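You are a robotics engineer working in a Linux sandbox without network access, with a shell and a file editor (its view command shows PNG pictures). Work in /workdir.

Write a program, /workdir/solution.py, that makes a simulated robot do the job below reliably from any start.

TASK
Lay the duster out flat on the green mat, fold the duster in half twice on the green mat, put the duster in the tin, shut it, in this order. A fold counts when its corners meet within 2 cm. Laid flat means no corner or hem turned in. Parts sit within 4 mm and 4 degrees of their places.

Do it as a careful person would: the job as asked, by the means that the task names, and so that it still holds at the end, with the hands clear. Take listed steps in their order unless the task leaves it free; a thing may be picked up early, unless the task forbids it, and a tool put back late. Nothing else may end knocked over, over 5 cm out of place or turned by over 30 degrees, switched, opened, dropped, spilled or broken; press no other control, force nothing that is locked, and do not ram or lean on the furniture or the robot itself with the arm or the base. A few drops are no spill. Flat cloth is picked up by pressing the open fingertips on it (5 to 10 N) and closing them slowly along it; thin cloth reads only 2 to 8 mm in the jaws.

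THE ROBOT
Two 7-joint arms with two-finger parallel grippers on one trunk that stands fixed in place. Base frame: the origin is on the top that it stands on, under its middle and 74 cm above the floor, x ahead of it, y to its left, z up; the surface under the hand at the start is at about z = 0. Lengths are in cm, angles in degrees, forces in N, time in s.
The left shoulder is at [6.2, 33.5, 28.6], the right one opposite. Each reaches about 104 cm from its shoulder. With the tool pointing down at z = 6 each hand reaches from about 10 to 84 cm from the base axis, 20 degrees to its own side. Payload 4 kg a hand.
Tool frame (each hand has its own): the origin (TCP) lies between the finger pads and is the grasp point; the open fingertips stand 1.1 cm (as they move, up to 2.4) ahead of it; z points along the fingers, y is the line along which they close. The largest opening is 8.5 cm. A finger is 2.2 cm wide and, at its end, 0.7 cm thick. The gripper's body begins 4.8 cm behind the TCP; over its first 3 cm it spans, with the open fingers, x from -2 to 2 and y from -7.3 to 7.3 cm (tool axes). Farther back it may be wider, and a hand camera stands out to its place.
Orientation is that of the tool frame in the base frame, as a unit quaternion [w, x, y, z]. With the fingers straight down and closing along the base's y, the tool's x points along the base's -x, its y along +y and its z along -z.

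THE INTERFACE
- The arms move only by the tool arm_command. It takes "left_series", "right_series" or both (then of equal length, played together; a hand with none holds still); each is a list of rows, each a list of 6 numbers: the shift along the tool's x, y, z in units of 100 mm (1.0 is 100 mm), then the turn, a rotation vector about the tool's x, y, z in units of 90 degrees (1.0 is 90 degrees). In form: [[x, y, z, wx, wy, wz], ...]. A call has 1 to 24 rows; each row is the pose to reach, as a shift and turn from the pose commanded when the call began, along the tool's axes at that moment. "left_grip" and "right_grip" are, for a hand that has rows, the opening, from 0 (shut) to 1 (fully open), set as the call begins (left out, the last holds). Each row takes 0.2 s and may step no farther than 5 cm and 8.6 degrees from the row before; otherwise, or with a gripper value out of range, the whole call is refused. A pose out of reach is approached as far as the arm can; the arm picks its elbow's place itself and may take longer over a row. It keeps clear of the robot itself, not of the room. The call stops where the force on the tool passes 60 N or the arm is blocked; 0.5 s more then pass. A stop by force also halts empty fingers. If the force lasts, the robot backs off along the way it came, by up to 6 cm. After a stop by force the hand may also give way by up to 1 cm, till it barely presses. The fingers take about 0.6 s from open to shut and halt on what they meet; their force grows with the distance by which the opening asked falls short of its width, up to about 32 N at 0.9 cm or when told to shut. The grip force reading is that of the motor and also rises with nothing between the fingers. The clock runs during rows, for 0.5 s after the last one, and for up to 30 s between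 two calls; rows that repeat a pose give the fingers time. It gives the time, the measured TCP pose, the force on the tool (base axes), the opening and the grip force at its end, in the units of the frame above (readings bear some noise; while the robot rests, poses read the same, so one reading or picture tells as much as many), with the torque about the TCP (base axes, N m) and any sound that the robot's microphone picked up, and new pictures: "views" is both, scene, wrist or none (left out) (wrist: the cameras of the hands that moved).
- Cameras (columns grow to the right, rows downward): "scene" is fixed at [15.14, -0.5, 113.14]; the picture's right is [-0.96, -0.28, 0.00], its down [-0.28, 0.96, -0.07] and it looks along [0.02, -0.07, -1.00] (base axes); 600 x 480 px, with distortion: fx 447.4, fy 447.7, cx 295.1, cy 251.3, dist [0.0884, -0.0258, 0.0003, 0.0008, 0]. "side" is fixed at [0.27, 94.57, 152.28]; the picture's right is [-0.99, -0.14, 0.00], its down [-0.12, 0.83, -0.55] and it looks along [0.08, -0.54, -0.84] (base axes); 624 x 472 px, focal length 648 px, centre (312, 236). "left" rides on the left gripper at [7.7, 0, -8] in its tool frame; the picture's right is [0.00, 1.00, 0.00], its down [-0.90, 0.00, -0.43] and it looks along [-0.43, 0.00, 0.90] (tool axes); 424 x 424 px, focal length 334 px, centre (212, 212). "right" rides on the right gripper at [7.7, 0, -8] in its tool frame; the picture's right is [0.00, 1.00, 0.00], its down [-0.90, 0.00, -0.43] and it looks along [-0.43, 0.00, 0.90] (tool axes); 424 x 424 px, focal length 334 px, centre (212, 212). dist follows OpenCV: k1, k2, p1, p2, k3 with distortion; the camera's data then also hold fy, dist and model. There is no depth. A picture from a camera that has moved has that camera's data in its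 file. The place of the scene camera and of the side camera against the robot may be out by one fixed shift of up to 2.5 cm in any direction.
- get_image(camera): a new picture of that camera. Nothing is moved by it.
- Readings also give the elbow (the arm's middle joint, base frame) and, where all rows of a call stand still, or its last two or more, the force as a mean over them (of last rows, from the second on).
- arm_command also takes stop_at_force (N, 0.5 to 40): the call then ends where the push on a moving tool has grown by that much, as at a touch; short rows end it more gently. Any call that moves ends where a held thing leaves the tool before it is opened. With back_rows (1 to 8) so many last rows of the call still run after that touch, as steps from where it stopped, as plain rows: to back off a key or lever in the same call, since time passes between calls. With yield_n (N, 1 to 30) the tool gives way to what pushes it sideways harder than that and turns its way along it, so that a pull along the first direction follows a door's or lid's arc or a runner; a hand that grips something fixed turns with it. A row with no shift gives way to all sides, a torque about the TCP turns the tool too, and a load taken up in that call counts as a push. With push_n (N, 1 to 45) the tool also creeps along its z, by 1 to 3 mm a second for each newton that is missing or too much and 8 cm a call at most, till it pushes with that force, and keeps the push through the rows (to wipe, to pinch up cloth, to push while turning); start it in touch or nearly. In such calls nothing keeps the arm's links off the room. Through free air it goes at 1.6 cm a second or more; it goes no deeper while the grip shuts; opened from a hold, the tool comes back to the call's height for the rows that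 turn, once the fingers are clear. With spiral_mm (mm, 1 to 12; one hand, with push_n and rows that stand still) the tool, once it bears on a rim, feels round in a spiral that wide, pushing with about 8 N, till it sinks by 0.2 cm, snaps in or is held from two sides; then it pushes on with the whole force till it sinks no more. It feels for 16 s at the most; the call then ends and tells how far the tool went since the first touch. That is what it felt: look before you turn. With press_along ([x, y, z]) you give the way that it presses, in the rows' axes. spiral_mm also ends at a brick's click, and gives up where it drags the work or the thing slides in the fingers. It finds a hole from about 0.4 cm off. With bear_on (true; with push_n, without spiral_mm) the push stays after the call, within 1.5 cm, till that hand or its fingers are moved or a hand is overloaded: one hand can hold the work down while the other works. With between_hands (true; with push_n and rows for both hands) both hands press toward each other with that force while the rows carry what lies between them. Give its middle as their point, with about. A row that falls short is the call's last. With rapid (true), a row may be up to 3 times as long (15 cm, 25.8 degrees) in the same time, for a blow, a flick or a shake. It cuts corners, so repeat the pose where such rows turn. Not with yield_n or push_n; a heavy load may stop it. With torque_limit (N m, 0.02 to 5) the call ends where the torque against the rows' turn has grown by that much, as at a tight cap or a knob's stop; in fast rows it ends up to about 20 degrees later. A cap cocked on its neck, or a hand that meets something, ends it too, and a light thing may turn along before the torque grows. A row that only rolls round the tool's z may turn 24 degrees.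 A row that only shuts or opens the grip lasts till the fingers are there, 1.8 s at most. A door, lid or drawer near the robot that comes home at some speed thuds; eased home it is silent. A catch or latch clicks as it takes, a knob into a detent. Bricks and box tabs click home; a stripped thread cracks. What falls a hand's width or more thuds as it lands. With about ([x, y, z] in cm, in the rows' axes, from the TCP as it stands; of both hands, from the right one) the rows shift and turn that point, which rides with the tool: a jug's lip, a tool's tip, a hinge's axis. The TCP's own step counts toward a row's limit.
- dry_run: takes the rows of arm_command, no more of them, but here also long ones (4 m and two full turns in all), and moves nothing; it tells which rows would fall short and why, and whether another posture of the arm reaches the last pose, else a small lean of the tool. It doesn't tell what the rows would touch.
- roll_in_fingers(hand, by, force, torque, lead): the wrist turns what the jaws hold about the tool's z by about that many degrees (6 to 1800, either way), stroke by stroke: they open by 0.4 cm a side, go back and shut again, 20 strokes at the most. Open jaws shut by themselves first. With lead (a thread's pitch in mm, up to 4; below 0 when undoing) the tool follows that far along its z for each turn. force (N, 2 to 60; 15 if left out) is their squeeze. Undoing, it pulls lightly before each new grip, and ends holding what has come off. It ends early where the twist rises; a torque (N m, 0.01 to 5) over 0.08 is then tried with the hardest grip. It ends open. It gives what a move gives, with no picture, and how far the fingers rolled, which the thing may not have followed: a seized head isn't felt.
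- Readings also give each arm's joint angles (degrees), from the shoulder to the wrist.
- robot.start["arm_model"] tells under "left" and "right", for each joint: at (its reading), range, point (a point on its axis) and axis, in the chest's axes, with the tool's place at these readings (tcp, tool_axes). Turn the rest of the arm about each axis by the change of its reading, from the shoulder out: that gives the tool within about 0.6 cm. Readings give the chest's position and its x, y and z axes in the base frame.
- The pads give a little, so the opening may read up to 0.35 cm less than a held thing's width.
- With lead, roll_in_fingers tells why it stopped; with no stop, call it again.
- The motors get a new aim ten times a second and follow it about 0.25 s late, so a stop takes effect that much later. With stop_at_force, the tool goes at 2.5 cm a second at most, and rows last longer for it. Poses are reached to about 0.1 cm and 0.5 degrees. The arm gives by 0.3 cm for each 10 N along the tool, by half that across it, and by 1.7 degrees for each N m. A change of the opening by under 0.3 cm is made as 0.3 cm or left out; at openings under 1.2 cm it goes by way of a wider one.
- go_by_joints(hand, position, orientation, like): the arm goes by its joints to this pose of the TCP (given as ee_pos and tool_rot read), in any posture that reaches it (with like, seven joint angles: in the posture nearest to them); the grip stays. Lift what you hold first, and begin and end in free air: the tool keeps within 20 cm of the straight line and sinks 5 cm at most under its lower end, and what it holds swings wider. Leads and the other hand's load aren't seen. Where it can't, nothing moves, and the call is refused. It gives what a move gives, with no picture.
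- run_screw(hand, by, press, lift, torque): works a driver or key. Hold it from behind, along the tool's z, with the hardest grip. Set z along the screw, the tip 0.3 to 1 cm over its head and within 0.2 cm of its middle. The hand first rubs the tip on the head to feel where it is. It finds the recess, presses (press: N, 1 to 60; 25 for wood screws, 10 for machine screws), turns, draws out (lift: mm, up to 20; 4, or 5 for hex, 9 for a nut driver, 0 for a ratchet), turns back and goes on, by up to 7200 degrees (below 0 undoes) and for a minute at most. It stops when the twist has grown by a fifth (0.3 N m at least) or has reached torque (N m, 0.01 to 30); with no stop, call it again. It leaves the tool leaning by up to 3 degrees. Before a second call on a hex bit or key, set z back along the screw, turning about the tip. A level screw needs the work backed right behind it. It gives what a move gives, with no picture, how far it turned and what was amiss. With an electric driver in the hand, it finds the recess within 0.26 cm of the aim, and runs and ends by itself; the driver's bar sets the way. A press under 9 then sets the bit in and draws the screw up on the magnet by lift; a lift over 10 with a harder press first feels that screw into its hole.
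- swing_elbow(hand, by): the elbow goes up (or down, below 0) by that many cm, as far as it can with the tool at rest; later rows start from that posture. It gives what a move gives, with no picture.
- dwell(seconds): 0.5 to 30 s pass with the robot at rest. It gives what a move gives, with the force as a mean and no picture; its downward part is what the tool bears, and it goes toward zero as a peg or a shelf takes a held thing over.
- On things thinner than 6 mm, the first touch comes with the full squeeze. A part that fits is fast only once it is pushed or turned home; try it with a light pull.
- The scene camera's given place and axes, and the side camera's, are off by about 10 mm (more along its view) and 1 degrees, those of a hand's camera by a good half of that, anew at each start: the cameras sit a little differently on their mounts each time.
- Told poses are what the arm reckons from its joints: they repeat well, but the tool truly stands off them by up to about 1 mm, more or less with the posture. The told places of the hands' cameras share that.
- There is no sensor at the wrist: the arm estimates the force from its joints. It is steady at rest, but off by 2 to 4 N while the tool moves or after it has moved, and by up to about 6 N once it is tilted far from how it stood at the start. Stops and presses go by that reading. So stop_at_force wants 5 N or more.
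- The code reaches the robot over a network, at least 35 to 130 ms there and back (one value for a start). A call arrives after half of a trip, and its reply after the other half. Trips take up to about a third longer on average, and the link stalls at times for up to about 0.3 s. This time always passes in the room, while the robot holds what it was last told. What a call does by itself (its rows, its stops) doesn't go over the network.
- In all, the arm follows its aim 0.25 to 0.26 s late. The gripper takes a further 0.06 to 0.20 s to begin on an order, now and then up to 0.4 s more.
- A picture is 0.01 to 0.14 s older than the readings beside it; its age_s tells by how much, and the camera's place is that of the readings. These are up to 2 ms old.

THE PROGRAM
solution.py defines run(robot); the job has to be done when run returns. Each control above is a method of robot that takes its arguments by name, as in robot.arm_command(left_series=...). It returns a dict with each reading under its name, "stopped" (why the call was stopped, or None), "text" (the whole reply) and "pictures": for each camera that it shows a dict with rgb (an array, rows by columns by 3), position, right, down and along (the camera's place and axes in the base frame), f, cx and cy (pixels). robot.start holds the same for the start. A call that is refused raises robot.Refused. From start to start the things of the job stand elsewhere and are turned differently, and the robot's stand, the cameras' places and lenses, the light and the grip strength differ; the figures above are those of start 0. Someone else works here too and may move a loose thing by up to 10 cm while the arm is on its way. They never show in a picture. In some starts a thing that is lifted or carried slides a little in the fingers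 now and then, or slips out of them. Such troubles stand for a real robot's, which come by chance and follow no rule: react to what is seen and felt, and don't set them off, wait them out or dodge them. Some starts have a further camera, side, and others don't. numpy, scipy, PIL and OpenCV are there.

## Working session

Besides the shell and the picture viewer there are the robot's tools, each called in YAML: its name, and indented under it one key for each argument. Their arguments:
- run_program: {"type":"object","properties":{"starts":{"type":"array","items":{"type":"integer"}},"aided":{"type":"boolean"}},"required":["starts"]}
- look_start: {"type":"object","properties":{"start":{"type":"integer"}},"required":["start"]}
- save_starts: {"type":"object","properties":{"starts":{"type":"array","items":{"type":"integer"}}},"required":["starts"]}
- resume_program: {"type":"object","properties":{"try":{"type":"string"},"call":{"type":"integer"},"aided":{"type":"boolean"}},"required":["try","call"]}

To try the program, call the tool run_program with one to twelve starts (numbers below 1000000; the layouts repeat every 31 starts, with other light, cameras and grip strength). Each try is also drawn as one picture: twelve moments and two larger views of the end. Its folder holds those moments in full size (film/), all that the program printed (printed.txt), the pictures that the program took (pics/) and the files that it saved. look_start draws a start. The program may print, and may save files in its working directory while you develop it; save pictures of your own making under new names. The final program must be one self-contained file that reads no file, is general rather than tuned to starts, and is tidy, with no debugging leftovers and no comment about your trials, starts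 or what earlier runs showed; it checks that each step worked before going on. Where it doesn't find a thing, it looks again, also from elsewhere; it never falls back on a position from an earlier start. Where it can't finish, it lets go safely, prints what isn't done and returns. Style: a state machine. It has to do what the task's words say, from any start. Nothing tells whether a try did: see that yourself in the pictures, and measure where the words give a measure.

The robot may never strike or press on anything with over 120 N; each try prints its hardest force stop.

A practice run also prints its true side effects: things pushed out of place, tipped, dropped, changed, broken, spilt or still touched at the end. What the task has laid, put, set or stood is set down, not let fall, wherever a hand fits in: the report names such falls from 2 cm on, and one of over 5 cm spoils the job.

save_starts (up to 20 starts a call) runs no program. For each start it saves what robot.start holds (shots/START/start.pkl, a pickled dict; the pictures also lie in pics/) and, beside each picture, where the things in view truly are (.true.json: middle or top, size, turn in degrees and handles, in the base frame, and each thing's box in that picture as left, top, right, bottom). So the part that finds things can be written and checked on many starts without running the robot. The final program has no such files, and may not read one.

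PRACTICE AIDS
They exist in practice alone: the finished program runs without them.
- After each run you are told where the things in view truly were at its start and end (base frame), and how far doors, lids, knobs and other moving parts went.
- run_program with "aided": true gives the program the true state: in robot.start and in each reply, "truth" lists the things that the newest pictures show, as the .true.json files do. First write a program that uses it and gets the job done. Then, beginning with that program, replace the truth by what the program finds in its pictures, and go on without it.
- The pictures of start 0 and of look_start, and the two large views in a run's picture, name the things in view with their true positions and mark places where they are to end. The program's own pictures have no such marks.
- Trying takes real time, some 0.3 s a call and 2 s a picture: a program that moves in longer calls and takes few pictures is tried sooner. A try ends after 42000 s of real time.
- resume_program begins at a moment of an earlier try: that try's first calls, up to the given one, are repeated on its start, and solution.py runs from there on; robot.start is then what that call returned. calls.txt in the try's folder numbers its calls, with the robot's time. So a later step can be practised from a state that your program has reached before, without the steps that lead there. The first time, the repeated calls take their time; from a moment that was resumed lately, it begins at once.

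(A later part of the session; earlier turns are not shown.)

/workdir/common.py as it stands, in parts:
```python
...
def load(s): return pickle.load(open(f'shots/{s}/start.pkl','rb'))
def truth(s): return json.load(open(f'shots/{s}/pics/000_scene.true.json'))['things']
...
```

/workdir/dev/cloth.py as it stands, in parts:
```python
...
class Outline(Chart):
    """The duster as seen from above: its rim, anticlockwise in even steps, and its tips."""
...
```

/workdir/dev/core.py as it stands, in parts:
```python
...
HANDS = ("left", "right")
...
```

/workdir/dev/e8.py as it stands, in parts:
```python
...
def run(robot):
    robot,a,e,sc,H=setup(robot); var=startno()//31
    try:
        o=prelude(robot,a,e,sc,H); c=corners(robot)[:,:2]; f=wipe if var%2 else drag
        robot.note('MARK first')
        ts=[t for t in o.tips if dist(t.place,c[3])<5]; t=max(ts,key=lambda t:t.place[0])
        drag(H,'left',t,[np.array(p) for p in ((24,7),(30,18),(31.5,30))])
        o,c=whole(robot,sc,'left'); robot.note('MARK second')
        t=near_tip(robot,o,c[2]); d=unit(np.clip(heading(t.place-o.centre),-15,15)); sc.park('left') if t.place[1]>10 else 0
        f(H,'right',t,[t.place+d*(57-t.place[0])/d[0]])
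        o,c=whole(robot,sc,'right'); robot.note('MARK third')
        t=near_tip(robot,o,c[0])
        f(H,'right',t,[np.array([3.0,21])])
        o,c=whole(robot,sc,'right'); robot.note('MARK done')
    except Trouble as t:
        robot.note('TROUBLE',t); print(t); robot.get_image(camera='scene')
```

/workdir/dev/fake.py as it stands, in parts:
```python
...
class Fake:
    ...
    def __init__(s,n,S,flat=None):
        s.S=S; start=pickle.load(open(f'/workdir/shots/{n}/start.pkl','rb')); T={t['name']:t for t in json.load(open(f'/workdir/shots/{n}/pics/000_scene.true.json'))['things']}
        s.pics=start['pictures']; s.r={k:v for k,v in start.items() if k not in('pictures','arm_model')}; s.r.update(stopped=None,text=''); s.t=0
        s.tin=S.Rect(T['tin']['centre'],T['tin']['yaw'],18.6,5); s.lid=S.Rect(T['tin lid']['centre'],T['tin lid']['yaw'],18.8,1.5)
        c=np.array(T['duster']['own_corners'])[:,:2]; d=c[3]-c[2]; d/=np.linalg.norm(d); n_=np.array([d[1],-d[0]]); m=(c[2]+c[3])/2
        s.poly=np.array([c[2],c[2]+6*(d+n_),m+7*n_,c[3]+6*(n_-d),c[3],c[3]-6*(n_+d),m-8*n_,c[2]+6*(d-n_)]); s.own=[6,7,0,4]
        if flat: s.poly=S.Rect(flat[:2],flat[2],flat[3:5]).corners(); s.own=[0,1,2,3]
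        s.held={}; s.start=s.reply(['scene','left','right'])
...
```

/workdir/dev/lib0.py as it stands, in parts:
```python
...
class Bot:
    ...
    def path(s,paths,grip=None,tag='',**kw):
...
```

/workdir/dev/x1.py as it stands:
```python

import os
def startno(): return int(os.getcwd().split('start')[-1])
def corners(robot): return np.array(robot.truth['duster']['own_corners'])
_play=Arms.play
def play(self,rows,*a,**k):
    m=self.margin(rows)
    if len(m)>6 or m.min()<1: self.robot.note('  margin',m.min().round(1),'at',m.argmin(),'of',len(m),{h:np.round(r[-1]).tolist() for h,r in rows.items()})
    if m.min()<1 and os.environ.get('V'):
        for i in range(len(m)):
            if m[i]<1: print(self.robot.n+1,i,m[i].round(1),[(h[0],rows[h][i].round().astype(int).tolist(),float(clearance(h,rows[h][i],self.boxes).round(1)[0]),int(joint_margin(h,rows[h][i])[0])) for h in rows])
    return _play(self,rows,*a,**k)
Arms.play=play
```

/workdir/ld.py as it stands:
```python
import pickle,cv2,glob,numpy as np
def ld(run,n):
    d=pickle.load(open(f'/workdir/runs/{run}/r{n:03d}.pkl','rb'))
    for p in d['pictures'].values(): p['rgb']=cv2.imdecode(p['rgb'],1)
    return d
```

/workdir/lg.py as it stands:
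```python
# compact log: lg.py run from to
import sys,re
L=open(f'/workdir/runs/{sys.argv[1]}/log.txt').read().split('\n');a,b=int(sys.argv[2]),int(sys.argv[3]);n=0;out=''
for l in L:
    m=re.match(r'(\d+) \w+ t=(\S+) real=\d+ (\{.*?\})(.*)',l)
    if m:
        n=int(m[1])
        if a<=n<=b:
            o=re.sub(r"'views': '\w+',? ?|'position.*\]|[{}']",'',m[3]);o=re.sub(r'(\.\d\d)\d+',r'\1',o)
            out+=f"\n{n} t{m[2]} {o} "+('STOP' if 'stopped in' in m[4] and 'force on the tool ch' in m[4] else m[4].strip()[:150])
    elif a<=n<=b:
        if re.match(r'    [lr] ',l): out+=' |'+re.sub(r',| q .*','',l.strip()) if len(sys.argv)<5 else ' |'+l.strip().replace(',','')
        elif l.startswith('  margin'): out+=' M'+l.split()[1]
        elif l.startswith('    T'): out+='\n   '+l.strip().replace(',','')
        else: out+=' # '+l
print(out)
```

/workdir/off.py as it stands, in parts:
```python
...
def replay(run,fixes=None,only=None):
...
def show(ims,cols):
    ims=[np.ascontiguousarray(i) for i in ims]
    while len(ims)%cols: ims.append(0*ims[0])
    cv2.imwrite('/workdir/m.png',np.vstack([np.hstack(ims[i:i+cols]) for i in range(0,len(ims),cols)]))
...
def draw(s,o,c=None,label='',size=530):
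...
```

run_program:
  starts: [4,8,1,35,31,58]
  aided: true

```text
start 4: the program ran to its end; ended at 180 s after 75 calls; force stops 0; side effects: none; picture: runs/016_start4/film.png
truly, at the start (base frame, cm): duster middle [9.5, -15.5, 1.7], its own corners [[5.4, -13.0, 0.1], [11.1, -24.6, 0.6], [14.1, -25.8, 0.5], [13.3, -2.4, 0.1]], 39% lying open; green mat top [15.0, 17.0, 0.2], turned -90.0 degrees; tin top [41.3, -15.0, 0.4], turned -140.0 degrees; tin middle [41.3, -15.0, 2.5], turned -140.0 degrees; tin lid middle [27.8, -41.8, 1.8], turned -78.0 degrees
truly, at the end (base frame, cm): duster middle [17.2, 16.0, 0.9], its own corners [[0.3, 21.2, 0.9], [10.5, 1.5, 0.4], [35.4, 10.6, 1.8], [24.5, 27.6, 0.8]], 66% lying open; green mat top [15.0, 17.0, 0.2], turned -90.0 degrees; tin top [50.3, -25.4, 0.4], turned -141.0 degrees; tin middle [50.3, -25.4, 2.5], turned -141.0 degrees; tin lid middle [27.8, -41.8, 1.8], turned -78.0 degrees; new screen middle [24.0, 46.5, 1.3], turned -90.0 degrees; screen rest middle [23.5, 46.5, 0.6], turned -90.0 degrees; keypad phone leaflet middle [43.4, 64.0, 13.3], turned -90.0 degrees

start 8: the program ran to its end; ended at 178 s after 74 calls; force stops 0; side effects: none; picture: runs/016_start8/film.png
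truly, at the start (base frame, cm): duster middle [9.6, -16.4, 2.0], its own corners [[4.8, -12.3, 0.2], [8.7, -26.4, 0.5], [11.3, -25.2, 2.4], [14.7, -4.0, 0.2]], 33% lying open; green mat top [15.0, 17.0, 0.2], turned -90.0 degrees; tin top [34.8, -1.2, 0.6], turned 165.0 degrees; tin middle [34.8, -1.2, 2.7], turned 165.0 degrees; tin lid middle [37.7, -36.8, 1.8], turned -156.0 degrees
truly, at the end (base frame, cm): duster middle [19.2, 15.3, 0.6], its own corners [[0.6, 21.9, 1.7], [15.1, -0.2, 0.4], [36.3, 7.1, 0.1], [25.9, 29.8, 1.0]], 77% lying open; green mat top [15.0, 17.0, 0.2], turned -90.0 degrees; tin top [53.9, -13.3, 0.4], turned 180.0 degrees; tin middle [53.9, -13.3, 2.5], turned 180.0 degrees; tin lid middle [37.7, -36.8, 1.8], turned -156.0 degrees; new screen middle [24.0, 46.5, 1.3], turned -90.0 degrees; screen rest middle [23.5, 46.5, 0.6], turned -90.0 degrees; keypad phone leaflet middle [43.4, 64.0, 13.3], turned -90.0 degrees

start 1: the program ran to its end; ended at 178 s after 73 calls; force stops 0; side effects: none; picture: runs/016_start1/film.png
truly, at the start (base frame, cm): duster middle [5.0, -14.7, 1.8], its own corners [[0.4, -10.9, 0.1], [0.7, -24.5, 0.1], [6.0, -25.1, 3.4], [10.7, -6.0, 0.1]], 35% lying open; green mat top [15.0, 17.0, 0.2], turned -90.0 degrees; tin top [43.7, -6.2, 0.5], turned 14.0 degrees; tin middle [43.8, -6.2, 2.6], turned 14.0 degrees; tin lid middle [40.9, -32.4, 1.8], turned -85.0 degrees
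truly, at the end (base frame, cm): duster middle [19.6, 16.0, 0.8], its own corners [[0.7, 22.0, 0.7], [23.1, 8.1, 0.3], [37.5, 9.1, 1.0], [23.7, 27.1, 0.3]], 73% lying open; green mat top [15.0, 17.0, 0.2], turned -90.0 degrees; tin top [53.8, -12.1, 0.4], turned 0.0 degrees; tin middle [53.8, -12.1, 2.5], turned 0.0 degrees; tin lid middle [40.9, -32.4, 1.8], turned -85.0 degrees; new screen middle [24.0, 46.5, 1.3], turned -90.0 degrees; screen rest middle [23.5, 46.5, 0.6], turned -90.0 degrees; keypad phone leaflet middle [43.4, 64.0, 13.3], turned -90.0 degrees

start 35: the program ran to its end; ended at 171 s after 68 calls; force stops 0; side effects: none; picture: runs/016_start35/film.png
truly, at the start (base frame, cm): duster middle [9.5, -15.5, 1.7], its own corners [[5.4, -13.0, 0.1], [11.1, -24.6, 0.6], [14.1, -25.8, 0.5], [13.3, -2.4, 0.1]], 39% lying open; green mat top [15.0, 17.0, 0.2], turned -90.0 degrees; tin top [41.3, -15.0, 0.4], turned -140.0 degrees; tin middle [41.3, -15.0, 2.5], turned -140.0 degrees; tin lid middle [27.8, -41.8, 1.8], turned -78.0 degrees
truly, at the end (base frame, cm): duster middle [20.5, 15.5, 0.5], its own corners [[2.5, 21.8, 1.6], [15.5, -1.6, 0.4], [38.6, 8.4, 0.1], [26.9, 33.0, 0.4]], 94% lying open; green mat top [15.0, 17.0, 0.2], turned -90.0 degrees; tin top [50.3, -25.9, 0.4], turned -140.0 degrees; tin middle [50.3, -25.9, 2.5], turned -140.0 degrees; tin lid middle [27.8, -41.8, 1.8], turned -78.0 degrees; new screen middle [24.0, 46.5, 1.3], turned -90.0 degrees; screen rest middle [23.5, 46.5, 0.6], turned -90.0 degrees; keypad phone leaflet middle [43.4, 64.0, 13.3], turned -90.0 degrees

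start 31: the program ran to its end; ended at 150 s after 65 calls; force stops 0; side effects: none; picture: runs/016_start31/film.png
truly, at the start (base frame, cm): duster middle [10.2, -13.2, 2.0], its own corners [[6.0, -10.5, 0.1], [10.5, -23.5, 0.1], [14.7, -23.5, 0.1], [12.4, -1.9, 0.3]], 33% lying open; green mat top [15.0, 17.0, 0.2], turned -90.0 degrees; tin top [44.9, -7.2, 0.4], turned 54.0 degrees; tin middle [44.9, -7.2, 2.5], turned 54.0 degrees; tin lid middle [33.5, -42.2, 1.8], turned 7.0 degrees
truly, at the end (base frame, cm): duster middle [19.5, 19.0, 0.6], its own corners [[7.4, 20.3, 0.3], [14.2, 2.1, 0.4], [37.8, 14.9, 0.1], [28.2, 29.7, 1.4]], 76% lying open; green mat top [15.0, 17.0, 0.2], turned -90.0 degrees; tin top [53.7, -13.1, 0.4], turned 90.0 degrees; tin middle [53.7, -13.1, 2.5], turned 90.0 degrees; tin lid middle [33.5, -42.2, 1.8], turned 7.0 degrees; new screen middle [24.0, 46.5, 1.3], turned -90.0 degrees; screen rest middle [23.5, 46.5, 0.6], turned -90.0 degrees; keypad phone leaflet middle [43.4, 64.0, 13.3], turned -90.0 degrees

start 58: the program ran to its end; ended at 121 s after 43 calls; force stops 0; side effects: none; picture: runs/016_start58/film.png
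truly, at the start (base frame, cm): duster middle [7.0, -15.4, 1.9], its own corners [[2.5, -13.4, 0.1], [6.7, -24.6, 1.6], [12.6, -24.0, 0.1], [10.4, -2.3, 0.2]], 34% lying open; green mat top [15.0, 17.0, 0.2], turned -90.0 degrees; tin top [38.6, -4.6, 0.5], turned 12.0 degrees; tin middle [38.6, -4.6, 2.6], turned 12.0 degrees; tin lid middle [36.8, -35.8, 1.8], turned -46.0 degrees
truly, at the end (base frame, cm): duster middle [9.3, -12.5, 1.6], its own corners [[4.7, -10.0, 0.1], [7.6, -23.6, 1.2], [17.2, -22.0, 0.1], [10.6, -0.6, 0.3]], 41% lying open; green mat top [15.0, 17.0, 0.2], turned -90.0 degrees; tin top [54.2, -12.6, 0.4], turned 0.0 degrees; tin middle [54.2, -12.6, 2.5], turned 0.0 degrees; tin lid middle [36.8, -35.8, 1.8], turned -46.0 degrees
the duster slipped out of the fingers
```

```bash
cd /workdir; cat > w.py <<'E'
# w.py SIZE cx,cy,reach runs...: calibrated top-down pictures of all high wrist looks after 'MARK first'
from off import *
import pickle,os
size=int(sys.argv[1]); cx,cy,reach=map(float,sys.argv[2].split(',')); rows=[]
for run in sys.argv[3:]:
    only=None
    if ':' in run: run,only=run.split(':'); only=[int(v) for v in only.split(',')]
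    f=f'runs/{run}/cal.pkl'
    if os.path.exists(f): os.system(f'cp {f} cal{run.split("start")[1]}.pkl')
    g,fx,*_=pickle.load(open(f'cal{run.split("start")[1]}.pkl','rb'))
    S,T=replay(run,fx,only); ims=[]
    for (n,c),s in S.items():
        if only or (c in HANDS and s.place[2]>38 and (n>24 or ld(run,0)['time']>1)):
            d=s.truth.get('duster'); cen=d['centre'][:2] if cx==0 else (cx,cy)
            o=Outline([s],cen,reach); o.hems=lambda:[]
            ims.append(draw(s,o,d and np.array(d['own_corners']),f"{run[:3]}.{run[9:]} {n}{c[0]} {d and d['lies_open']} a{o.area/784:.2f} @{np.round(cen).astype(int)}",size))
    rows.append(ims)
cols=int(os.environ.get('C',max(map(len,rows)))); ims=[]
for r in rows: ims+=r+[np.zeros((size,size,3),np.uint8)]*(0 if 'C' in os.environ else cols-len(r))
show(ims,cols)
E
python3 w.py 400 0,0,22 016_start4 016_start8 016_start1 016_start35 016_start31; for s in 4 35; do python3 lg.py 016_start$s 30 100 | cut -c1-200 | grep -E 'push_n|MARK|go_b|hand:'; done; tail -3 runs/016_start4/log.txt;  python3 lg.py 016_start58 30 100 | cut -c1-200
```

```text
34 t92.8   |r [46.09 -36.02 26.26] F [-0.1 0.0 -0.2] w 3.0 0.1 # MARK first M1.7
40 t103.7 push_n: 7.3  |l [13.02 -5.79 2.51] F [-1.9 1.3 8.1] w 3.67 0.5
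41 t106.4 left_grip: 0.0, push_n: 7.3  |l [13.07 -5.86 2.64] F [-1.9 -0.3 7.0] w 0.19 26.6 M1.9
44 t114.7 left_grip: 0.47, push_n: 3.3  |l [31.87 30.08 2.59] F [-0.6 -0.6 1.1] w 4.01 0.4
   T [[21.1 9.1 0.3] [15.8 -0.7 0.4] [42.0 7.5 0.1] [32.4 30.1 0.3]] top 2.7 open 0.73 # MARK second # tip [42.   7.5] [42.1  7.4] 0.98 154 M9.0
53 t129.8 push_n: 7.1  |r [39.47 8.82 2.45] F [-0.9 -0.8 7.4] w 3.6 0.8
54 t132.7 right_grip: 0.0, push_n: 7.1  |r [39.5 8.87 2.57] F [-0.7 -1.6 8.5] w 0.24 40.6 M3.2
57 t138.6 right_grip: 0.47, push_n: 3.5  |r [56.66 3.38 2.48] F [-1.8 -0.6 4.1] w 4.08 1.1
59 t147.0 hand: left,   |l [45.99 26.94 26.27] F [-2.6 0.5 0.3] w 8.52 0.1
   T [[24.3 11.5 0.3] [35.5 -8.0 0.2] [59.8 2.4 1.5] [46.3 24.7 0.4]] top 3.6 open 0.82 # MARK third # tip [24.3 11.5] [24.4 12.9] 0.09 -25 M5.8
68 t162.4 push_n: 7.3  |r [27.21 11.33 2.7] F [-0.7 -0.1 5.8] w 3.6 0.5
69 t169.0 right_grip: 0.0, push_n: 7.3  |r [27.34 11.4 2.89] F [0.9 1.1 7.3] w 0.41 9.0 M2.5
72 t175.7 right_grip: 0.47, push_n: 4.9  |r [2.76 20.37 2.76] F [-0.4 -2.1 5.8] w 4.03 1.2
   T [[0.3 21.2 0.9] [10.5 1.5 0.4] [35.4 10.6 1.8] [24.5 27.6 0.8]] top 4.0 open 0.66 # MARK done # 
35 t96.1   |r [46.02 -36.01 26.18] F [2.3 -0.5 0.5] w 2.99 0.1 # MARK first M1.7
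41 t106.1 push_n: 9.9  |l [13.15 -6.04 2.52] F [-1.2 1.5 10.9] w 3.6 1.4
42 t109.0 left_grip: 0.0, push_n: 9.9  |l [13.26 -6.2 2.66] F [1.4 -0.8 9.3] w 0.22 27.8 M2.1
45 t117.5 left_grip: 0.47, push_n: 4.9  |l [31.77 30.21 2.83] F [0.9 -0.3 5.3] w 4.0 0.1
   T [[21.8 14.3 0.3] [16.5 -0.2 0.4] [42.6 8.4 0.1] [33.1 33.0 0.5]] top 3.3 open 0.71 # MARK second # tip [42.6  8.4] [43.   8.4] 0.99 157 M9.0
53 t133.5 push_n: 5.3  |r [40.04 9.74 2.57] F [0.1 -0.6 4.9] w 2.02 0.1 M3.2
54 t137.5 push_n: 5.3  |r [56.63 4.68 2.7] F [-1.9 -0.5 6.5] w 2.02 0.0
56 t146.1 hand: left,   |l [46.04 27.02 26.26] F [0.3 -0.5 0.5] w 8.53 0.1
   T [[24.2 14.3 1.8] [33.1 -4.9 0.2] [59.3 3.7 0.1] [45.4 27.5 0.2]] top 3.8 open 0.86 # MARK third # tip [24.2 14.3] [23.1 14.4] 0.48 -19 M5.6
64 t160.5 push_n: 5.0  |r [26.05 13.39 2.76] F [-0.1 -2.5 6.2] w 2.05 0.8 M2.4
65 t165.4 push_n: 5.0  |r [3.25 20.25 2.85] F [5.4 -2.5 2.9] w 2.09 0.2
   T [[2.5 21.8 1.6] [15.5 -1.6 0.4] [38.6 8.4 0.1] [26.9 33.0 0.4]] top 2.0 open 0.94 # MARK done # 
    r [12.1, 16.02, 37.82] F [-1.0, -0.5, -0.4] w 8.47 0.0 q [104, 25, 15, 65, 14, 91, -90] e [2, -15, 67]
    T [[0.3, 21.2, 0.9], [10.5, 1.5, 0.4], [35.4, 10.6, 1.8], [24.5, 27.6, 0.8]] top 4.0 open 0.66 
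MARK done

30 t87.7 stop_at_force: 6 STOP |r [45.08 -12.87 4.95] F [2.1 -1.3 -1.4] w 0.28 16.2
31 t89.3 right_grip: 0.35  |r [45.08 -12.86 4.95] F [1.3 -2.5 1.4] w 3.0 0.0
32 t90.5   |r [44.99 -12.92 13.45] F [-1.5 -1.0 1.0] w 3.0 0.1 M7.6
33 t93.4   |r [46.05 -36.02 26.31] F [0.9 -0.3 1.0] w 3.0 0.1 # MARK first
34 t104.0 hand: left,   |l [8.98 -10.77 18.24] F [1.2 -0.9 -0.2] w 8.53 0.1
35 t105.5 left_grip: 0.42  |l [8.96 -10.85 13.55] F [0.9 -0.1 -0.4] w 3.6 0.0
36 t106.2   |l [8.96 -10.86 13.57] F [0.9 -0.1 -0.5] w 3.6 0.0
   T [[2.5 -13.4 0.1] [6.7 -24.6 1.6] [12.6 -24.0 0.1] [10.4 -2.3 0.2]] top 6.5 open 0.34 M0.1
37 t107.4   |l [9.82 -5.87 6.58] F [0.6 -1.4 0.0] w 3.6 0.1 M0.1
38 t108.4 left_grip: 0.42  |l [9.81 -5.89 3.54] F [1.4 0.1 -0.6] w 3.6 0.0 M0.6
39 t109.8 stop_at_force: 5 STOP |l [9.79 -5.9 2.62] F [-0.1 -0.2 1.7] w 3.6 0.3 M0.8
40 t111.0 push_n: 6.9  |l [9.78 -5.93 2.58] F [0.2 1.0 5.8] w 3.6 0.5 M0.8
41 t117.6 left_grip: 0.0, push_n: 6.9  |l [9.83 -6.01 2.7] F [0.7 -0.2 6.5] w 0.15 6.7 M1.6
42 t120.6  stopped in row 11 (left hand): the held thing left the tool; the commanded pose is now the measured one |l [17.17 0.53 3.21] F [1.0 -1.9 -0.4] w 0.0 0.1 # TROUBLE the duster slipped out of 
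43 tNone camera: scene 
   T [[4.7 -10.0 0.1] [7.6 -23.6 1.2] [17.2 -22.0 0.1] [10.6 -0.6 0.3]] top 5.5 open 0.41 # 
```

View /workdir/m.png

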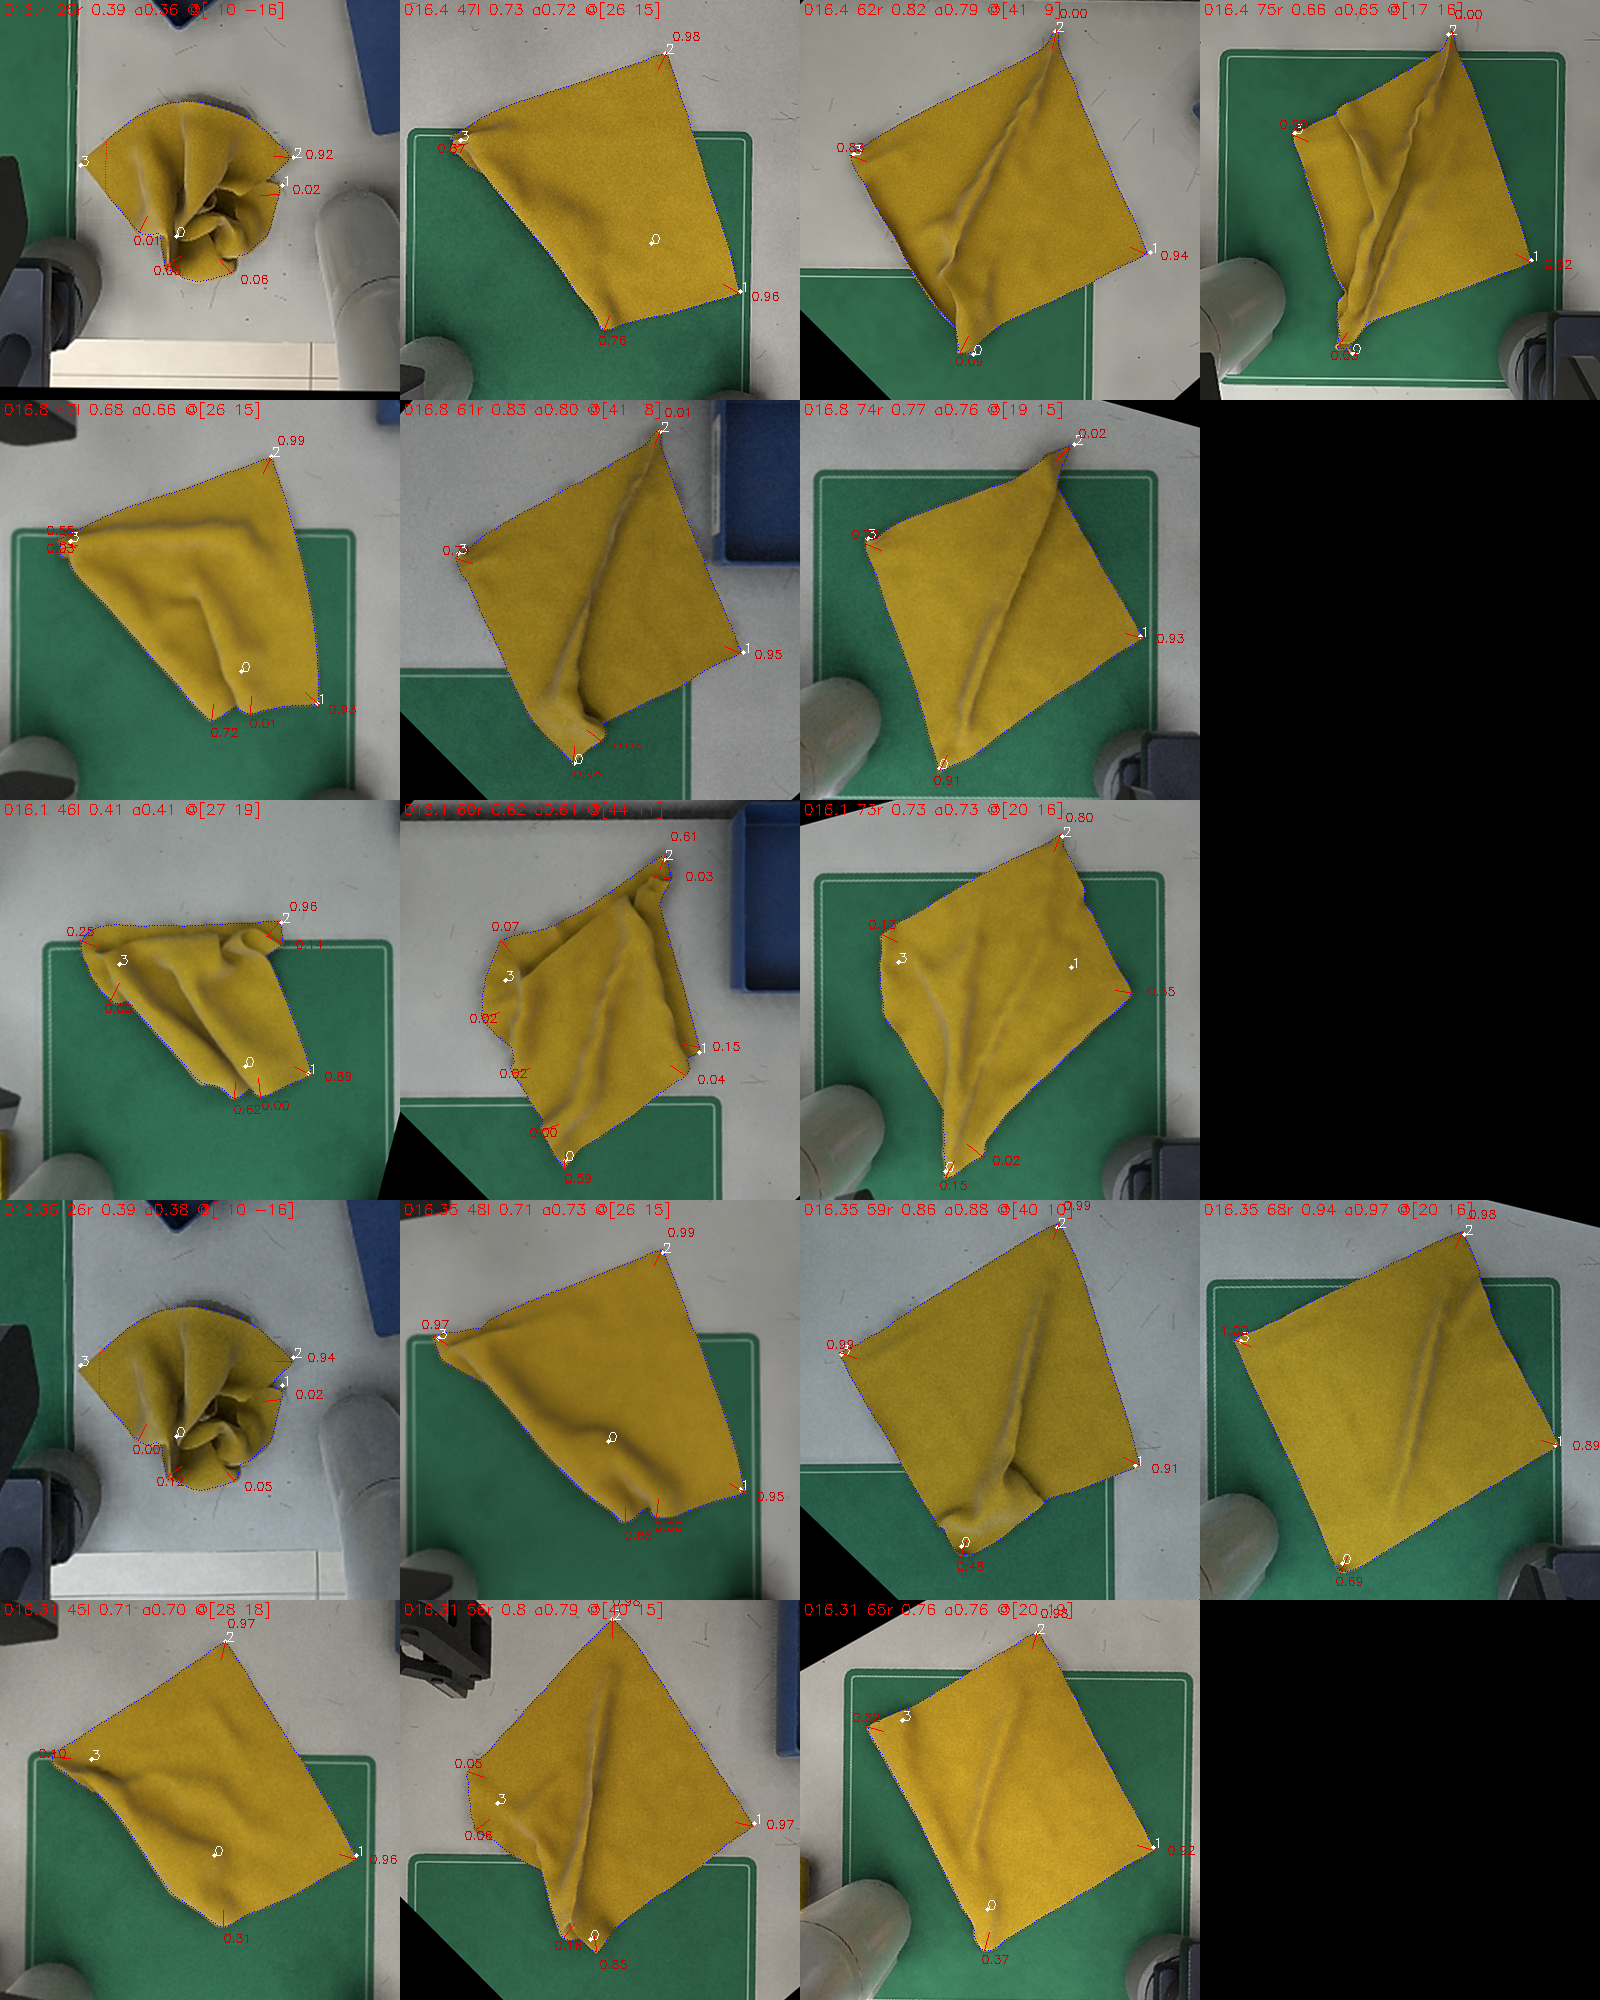

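```bash
cd /workdir; cat mk.sh; wc -l dev/*.py; cat dev/core.py
```

```text
cat dev/core.py dev/sight.py dev/cloth.py dev/arms.py dev/eyes.py dev/work.py dev/spy.py dev/x1.py dev/x2.py dev/$1.py > solution.py; python3 -m py_compile solution.py
  178 dev/arms.py
   80 dev/cloth.py
  188 dev/core.py
   28 dev/e1.py
   15 dev/e2.py
   24 dev/e3.py
   15 dev/e4.py
   27 dev/e5.py
   18 dev/e6.py
   63 dev/e7.py
   32 dev/e8.py
   51 dev/eyes.py
   78 dev/fake.py
  119 dev/lib0.py
  192 dev/sight.py
   27 dev/spy.py
  177 dev/work.py
  110 dev/x0.py
   13 dev/x1.py
   30 dev/x2.py
 1465 total
import numpy as np
import cv2
from itertools import permutations, product
from scipy.ndimage import gaussian_filter1d, maximum_filter1d
from scipy.optimize import least_squares
from scipy.spatial.transform import Rotation as Rot

# ---------------------------------------------------------------- geometry

HANDS = ("left", "right")
OTHER = {"left": "right", "right": "left"}
SHOULDER = {"left": np.array([6.0, 33.0, 28.6]), "right": np.array([6.0, -33.0, 28.6])}
UPPER_ARM, FOREARM, WRIST_TO_TCP = 42.1, 31.5, 31.0
TCP_TO_TIP = 2.3
FULL_OPENING = 8.5
SAFE_GAP = 2.5
UP = np.array([0, 0, 1.0, 0, 0, 0])

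# Balls that enclose the hand: x, y, z in the tool frame, and radius.
HAND_BALLS = np.array([
    [0, 1.8, 0.6, 1.3], [0, -1.8, 0.6, 1.3], [0, 2.4, -2.2, 1.7], [0, -2.4, -2.2, 1.7],
    [0, 4.6, -6.3, 2.5], [0, -4.6, -6.3, 2.5], [0, 0, -6.3, 2.8], [0, 0, -11, 4.4], [-4.2, 0, -10.5, 2.6],
    [7.9, 0, -9.3, 2.2], [4.8, 2.6, -15, 2.7], [4.8, -2.6, -15, 2.7],
    [0, 0, -17.5, 4.3], [0, 0, -24, 4.3], [0, 0, -31, 5.5]])

# The robot's fixed parts as rods: one end, other end, radius.
FIXED_RODS = [((6, 33, 0), (6, 33, 16), 4.8), ((6, -33, 0), (6, -33, 16), 4.8),
              ((6, 33, 16), (6, 33, 29), 6.2), ((6, -33, 16), (6, -33, 29), 6.2),
              ((0, 0, -1), (0, 0, 0), 5.6), ((0, 0, 0), (0, 0, 9), 3.2), ((6.6, -2.2, 12), (6.6, 2.2, 12), 1.5),
              ((6.6, 2.2, 12), (-10, 2.2, 12), 1.5), ((6.6, -2.2, 12), (-10, -2.2, 12), 1.5),
              ((0, 0, 12), (-16, 0, 74), 2.8)]


def unit(deg):
    return np.array([np.cos(np.radians(deg)), np.sin(np.radians(deg))])


def heading(v):
    return np.degrees(np.arctan2(v[1], v[0]))


def nearest(angle, to, period=360):
    return to + (angle - to + period / 2) % period - period / 2


def dist(a, b):
    return float(np.linalg.norm(np.asarray(a, float) - b))


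def pose(xy, z, yaw, lean=0.0, toward=0.0):
    """Fingertip place, heading of the hand's camera side, and lean of the hand's body."""
    return np.r_[xy[0], xy[1], z, yaw, lean * unit(toward)]


def lean_matrix(p):
    return Rot.from_rotvec(np.c_[-p[:, 5], p[:, 4], np.zeros(len(p))], degrees=True).as_matrix()


def frames(poses):
    """TCP places and tool rotations of poses."""
    p = np.atleast_2d(poses)
    turn = Rot.from_euler("z", p[:, 3:4], degrees=True).as_matrix() * [1, -1, -1]
    rot = lean_matrix(p) @ turn
    return p[:, :3] - TCP_TO_TIP * rot[:, :, 2], rot


def posture(hand, poses):
    """Elbow-up joint angles (degrees, signs of the left arm), elbows and wrists of poses."""
    tcp, rot = frames(poses)
    wrist = tcp - WRIST_TO_TCP * rot[:, :, 2]
    v = wrist - SHOULDER[hand]
    span = np.linalg.norm(v, axis=1)
    swing = np.arctan2(v[:, 1], v[:, 0])
    bend = np.arccos(np.clip((span**2 - UPPER_ARM**2 - FOREARM**2) / (2 * UPPER_ARM * FOREARM), -1, 1))
    lift = np.arccos(v[:, 2] / span) - np.arctan2(FOREARM * np.sin(bend), UPPER_ARM + FOREARM * np.cos(bend))
    upper = Rot.from_euler("ZY", np.c_[swing, lift]).as_matrix()[:, :, 2]
    m = Rot.from_euler("ZY", np.c_[swing, lift + bend]).as_matrix().transpose(0, 2, 1) @ (rot * [-1, -1, 1])
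    angles = np.c_[-swing, lift, 0 * lift, bend, np.arctan2(m[:, 1, 2], m[:, 0, 2]),
                   np.arccos(np.clip(m[:, 2, 2], -1, 1)), np.arctan2(m[:, 2, 1], -m[:, 2, 0])]
    angles = np.degrees(angles)
    angles[:, 6] = nearest(angles[:, 6], -angles[:, 0] - np.atleast_2d(poses)[:, 3])
    return angles, SHOULDER[hand] + UPPER_ARM * upper, wrist


def unwound(hand, poses):
    """Poses with their yaw counted so that the last joint is within half a turn of its middle."""
    p = np.array(poses, float)
    p[..., 3] += 360 * np.round(posture(hand, p)[0][:, 6] / 360).reshape(p.shape[:-1])
    return p


def joint_margin(hand, poses):
    """Degrees left to the nearest joint limit or awkward posture."""
    q = posture(hand, poses)[0]
    return np.min([143 - q[:, 3], q[:, 3] - 15, q[:, 5] - 8, 114 - q[:, 5],
                   170 - abs(q[:, 6]), 110 - abs(q[:, 4])], axis=0)


def arm_balls(hand, poses, elbow=None):
    """Centres (pose, ball, xyz) and radii of balls round the hand, forearm and upper arm."""
    tcp, rot = frames(poses)
    _, guess, wrist = posture(hand, poses)
    elbow = guess if elbow is None else np.atleast_2d(elbow)
    parts = [tcp[:, None] + np.einsum("nij,bj->nbi", rot, HAND_BALLS[:, :3]),
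             np.stack([wrist + (elbow - wrist) * t for t in (0.25, 0.5, 0.75, 1)], 1),
             np.stack([elbow + (SHOULDER[hand] - elbow) * t for t in (0.2, 0.4, 0.6)], 1)]
    return np.concatenate(parts, 1), np.r_[HAND_BALLS[:, 3], 4.5, 4.5, 5.5, 6.5, 6.0, 5.5, 5.5]


def rod_distance(points, a, b):
    a, ab = np.asarray(a, float), np.subtract(b, a)
    t = np.clip((points - a) @ ab / (ab @ ab), 0, 1)
    return np.linalg.norm(points - a - t[..., None] * ab, axis=-1)


def ball_gap(first, second):
    (a, ra), (b, rb) = first, second
    gaps = np.linalg.norm(a[:, :, None] - b[:, None], axis=-1) - ra[:, None] - rb
    return gaps.min(axis=(1, 2))


class Rect:
    """A rectangle that lies level, with the height of its top."""

    def __init__(self, centre, yaw, size, top=0.0):
        self.centre, self.yaw, self.top = np.array(centre[:2], float), float(yaw), top
        self.size = np.broadcast_to(np.asarray(size, float), 2)

    def axes(self):
        return np.array([unit(self.yaw), unit(self.yaw + 90)])

    def at(self, u, v):
        return self.centre + np.array([u, v]) @ self.axes()

    def corners(self):
        return np.array([self.at(*(self.size / 2 * s)) for s in ((1, 1), (-1, 1), (-1, -1), (1, -1))])

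    def outside(self, xy):
        """Signed distance of points from the outline, below zero inside."""
        d = abs((np.asarray(xy)[..., :2] - self.centre) @ self.axes().T) - self.size / 2
        return np.linalg.norm(np.maximum(d, 0), axis=-1) + np.minimum(d.max(axis=-1), 0)

    def gap(self, points):
        return np.hypot(np.maximum(self.outside(points), 0), np.maximum(points[..., 2] - self.top, 0))


def clearance(hand, poses, boxes=()):
    """Smallest gap of the arm to the table, the robot's fixed parts, its own upper arm and boxes."""
    centres, radii = arm_balls(hand, poses)
    n = len(HAND_BALLS)
    gaps = [(centres[:, 2:, 2] - radii[2:]).min(1) + 1.0,
            ball_gap((centres[:, :n - 1], radii[:n - 1]), (centres[:, -3:], radii[-3:]))]
    gaps += [(rod_distance(centres[:, :-2], a, b) - r - radii[:-2]).min(1) for a, b, r in FIXED_RODS]
    gaps += [(box.gap(centres) - radii).min(1) for box in boxes]
    return np.min(gaps, axis=0)


def room_for(hand, poses, boxes, other=None):
    """Gap (cm) of poses to everything, the other arm's balls included; limits count as gaps."""
    gaps = [clearance(hand, poses, boxes), 1 + joint_margin(hand, poses) / 3,
            (56 - np.linalg.norm(np.atleast_2d(poses)[:, 4:], axis=1)) / 4]
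    if other is not None:
        gaps.append(ball_gap(arm_balls(hand, poses), other))
    return np.min(gaps, axis=0)


SWERVES = np.array([(0, 0, 0, yaw, x, y) for yaw in range(-40, 41, 20) for x in range(-40, 41, 8)
                    for y in range(-40, 41, 8) if np.hypot(x, y) <= 42], float)
SWERVE_COST = ((SWERVES / [1, 1, 1, 40, 24, 24])**2).sum(1)
SWERVE_STEP = (SWERVES[:, None, 3:] - SWERVES[:, 3:]) / [20, 8, 8]
SWERVE_STEP = np.where(abs(SWERVE_STEP).max(-1) > 1, np.inf, 0.4 * (SWERVE_STEP**2).sum(-1))


def swerve(hand, poses, boxes, other, fixed_end):
    """Leans and turns the hand along a fingertip path as little as keeps the arm clear."""
    cost, came_from = np.where(SWERVE_COST == 0, 0, np.inf), []
    for i in range(1, len(poses)):
        beside = other and (other[0][[min(i, len(other[0]) - 1)]], other[1])
        room = room_for(hand, poses[i] + SWERVES, boxes, beside)
        total = cost[:, None] + SWERVE_STEP
        came_from.append(total.argmin(0))
        cost = total.min(0) + SWERVE_COST + 3 * np.maximum(SAFE_GAP - room, 0)**2
    chosen = [SWERVE_COST.argmin() if fixed_end else cost.argmin()]
    for back in came_from[::-1]:
        chosen.append(back[chosen[-1]])
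    offsets = SWERVES[chosen[::-1]]
    offsets[1:-1] = (offsets[:-2] + 2 * offsets[1:-1] + offsets[2:]) / 4
    return poses + offsets
```

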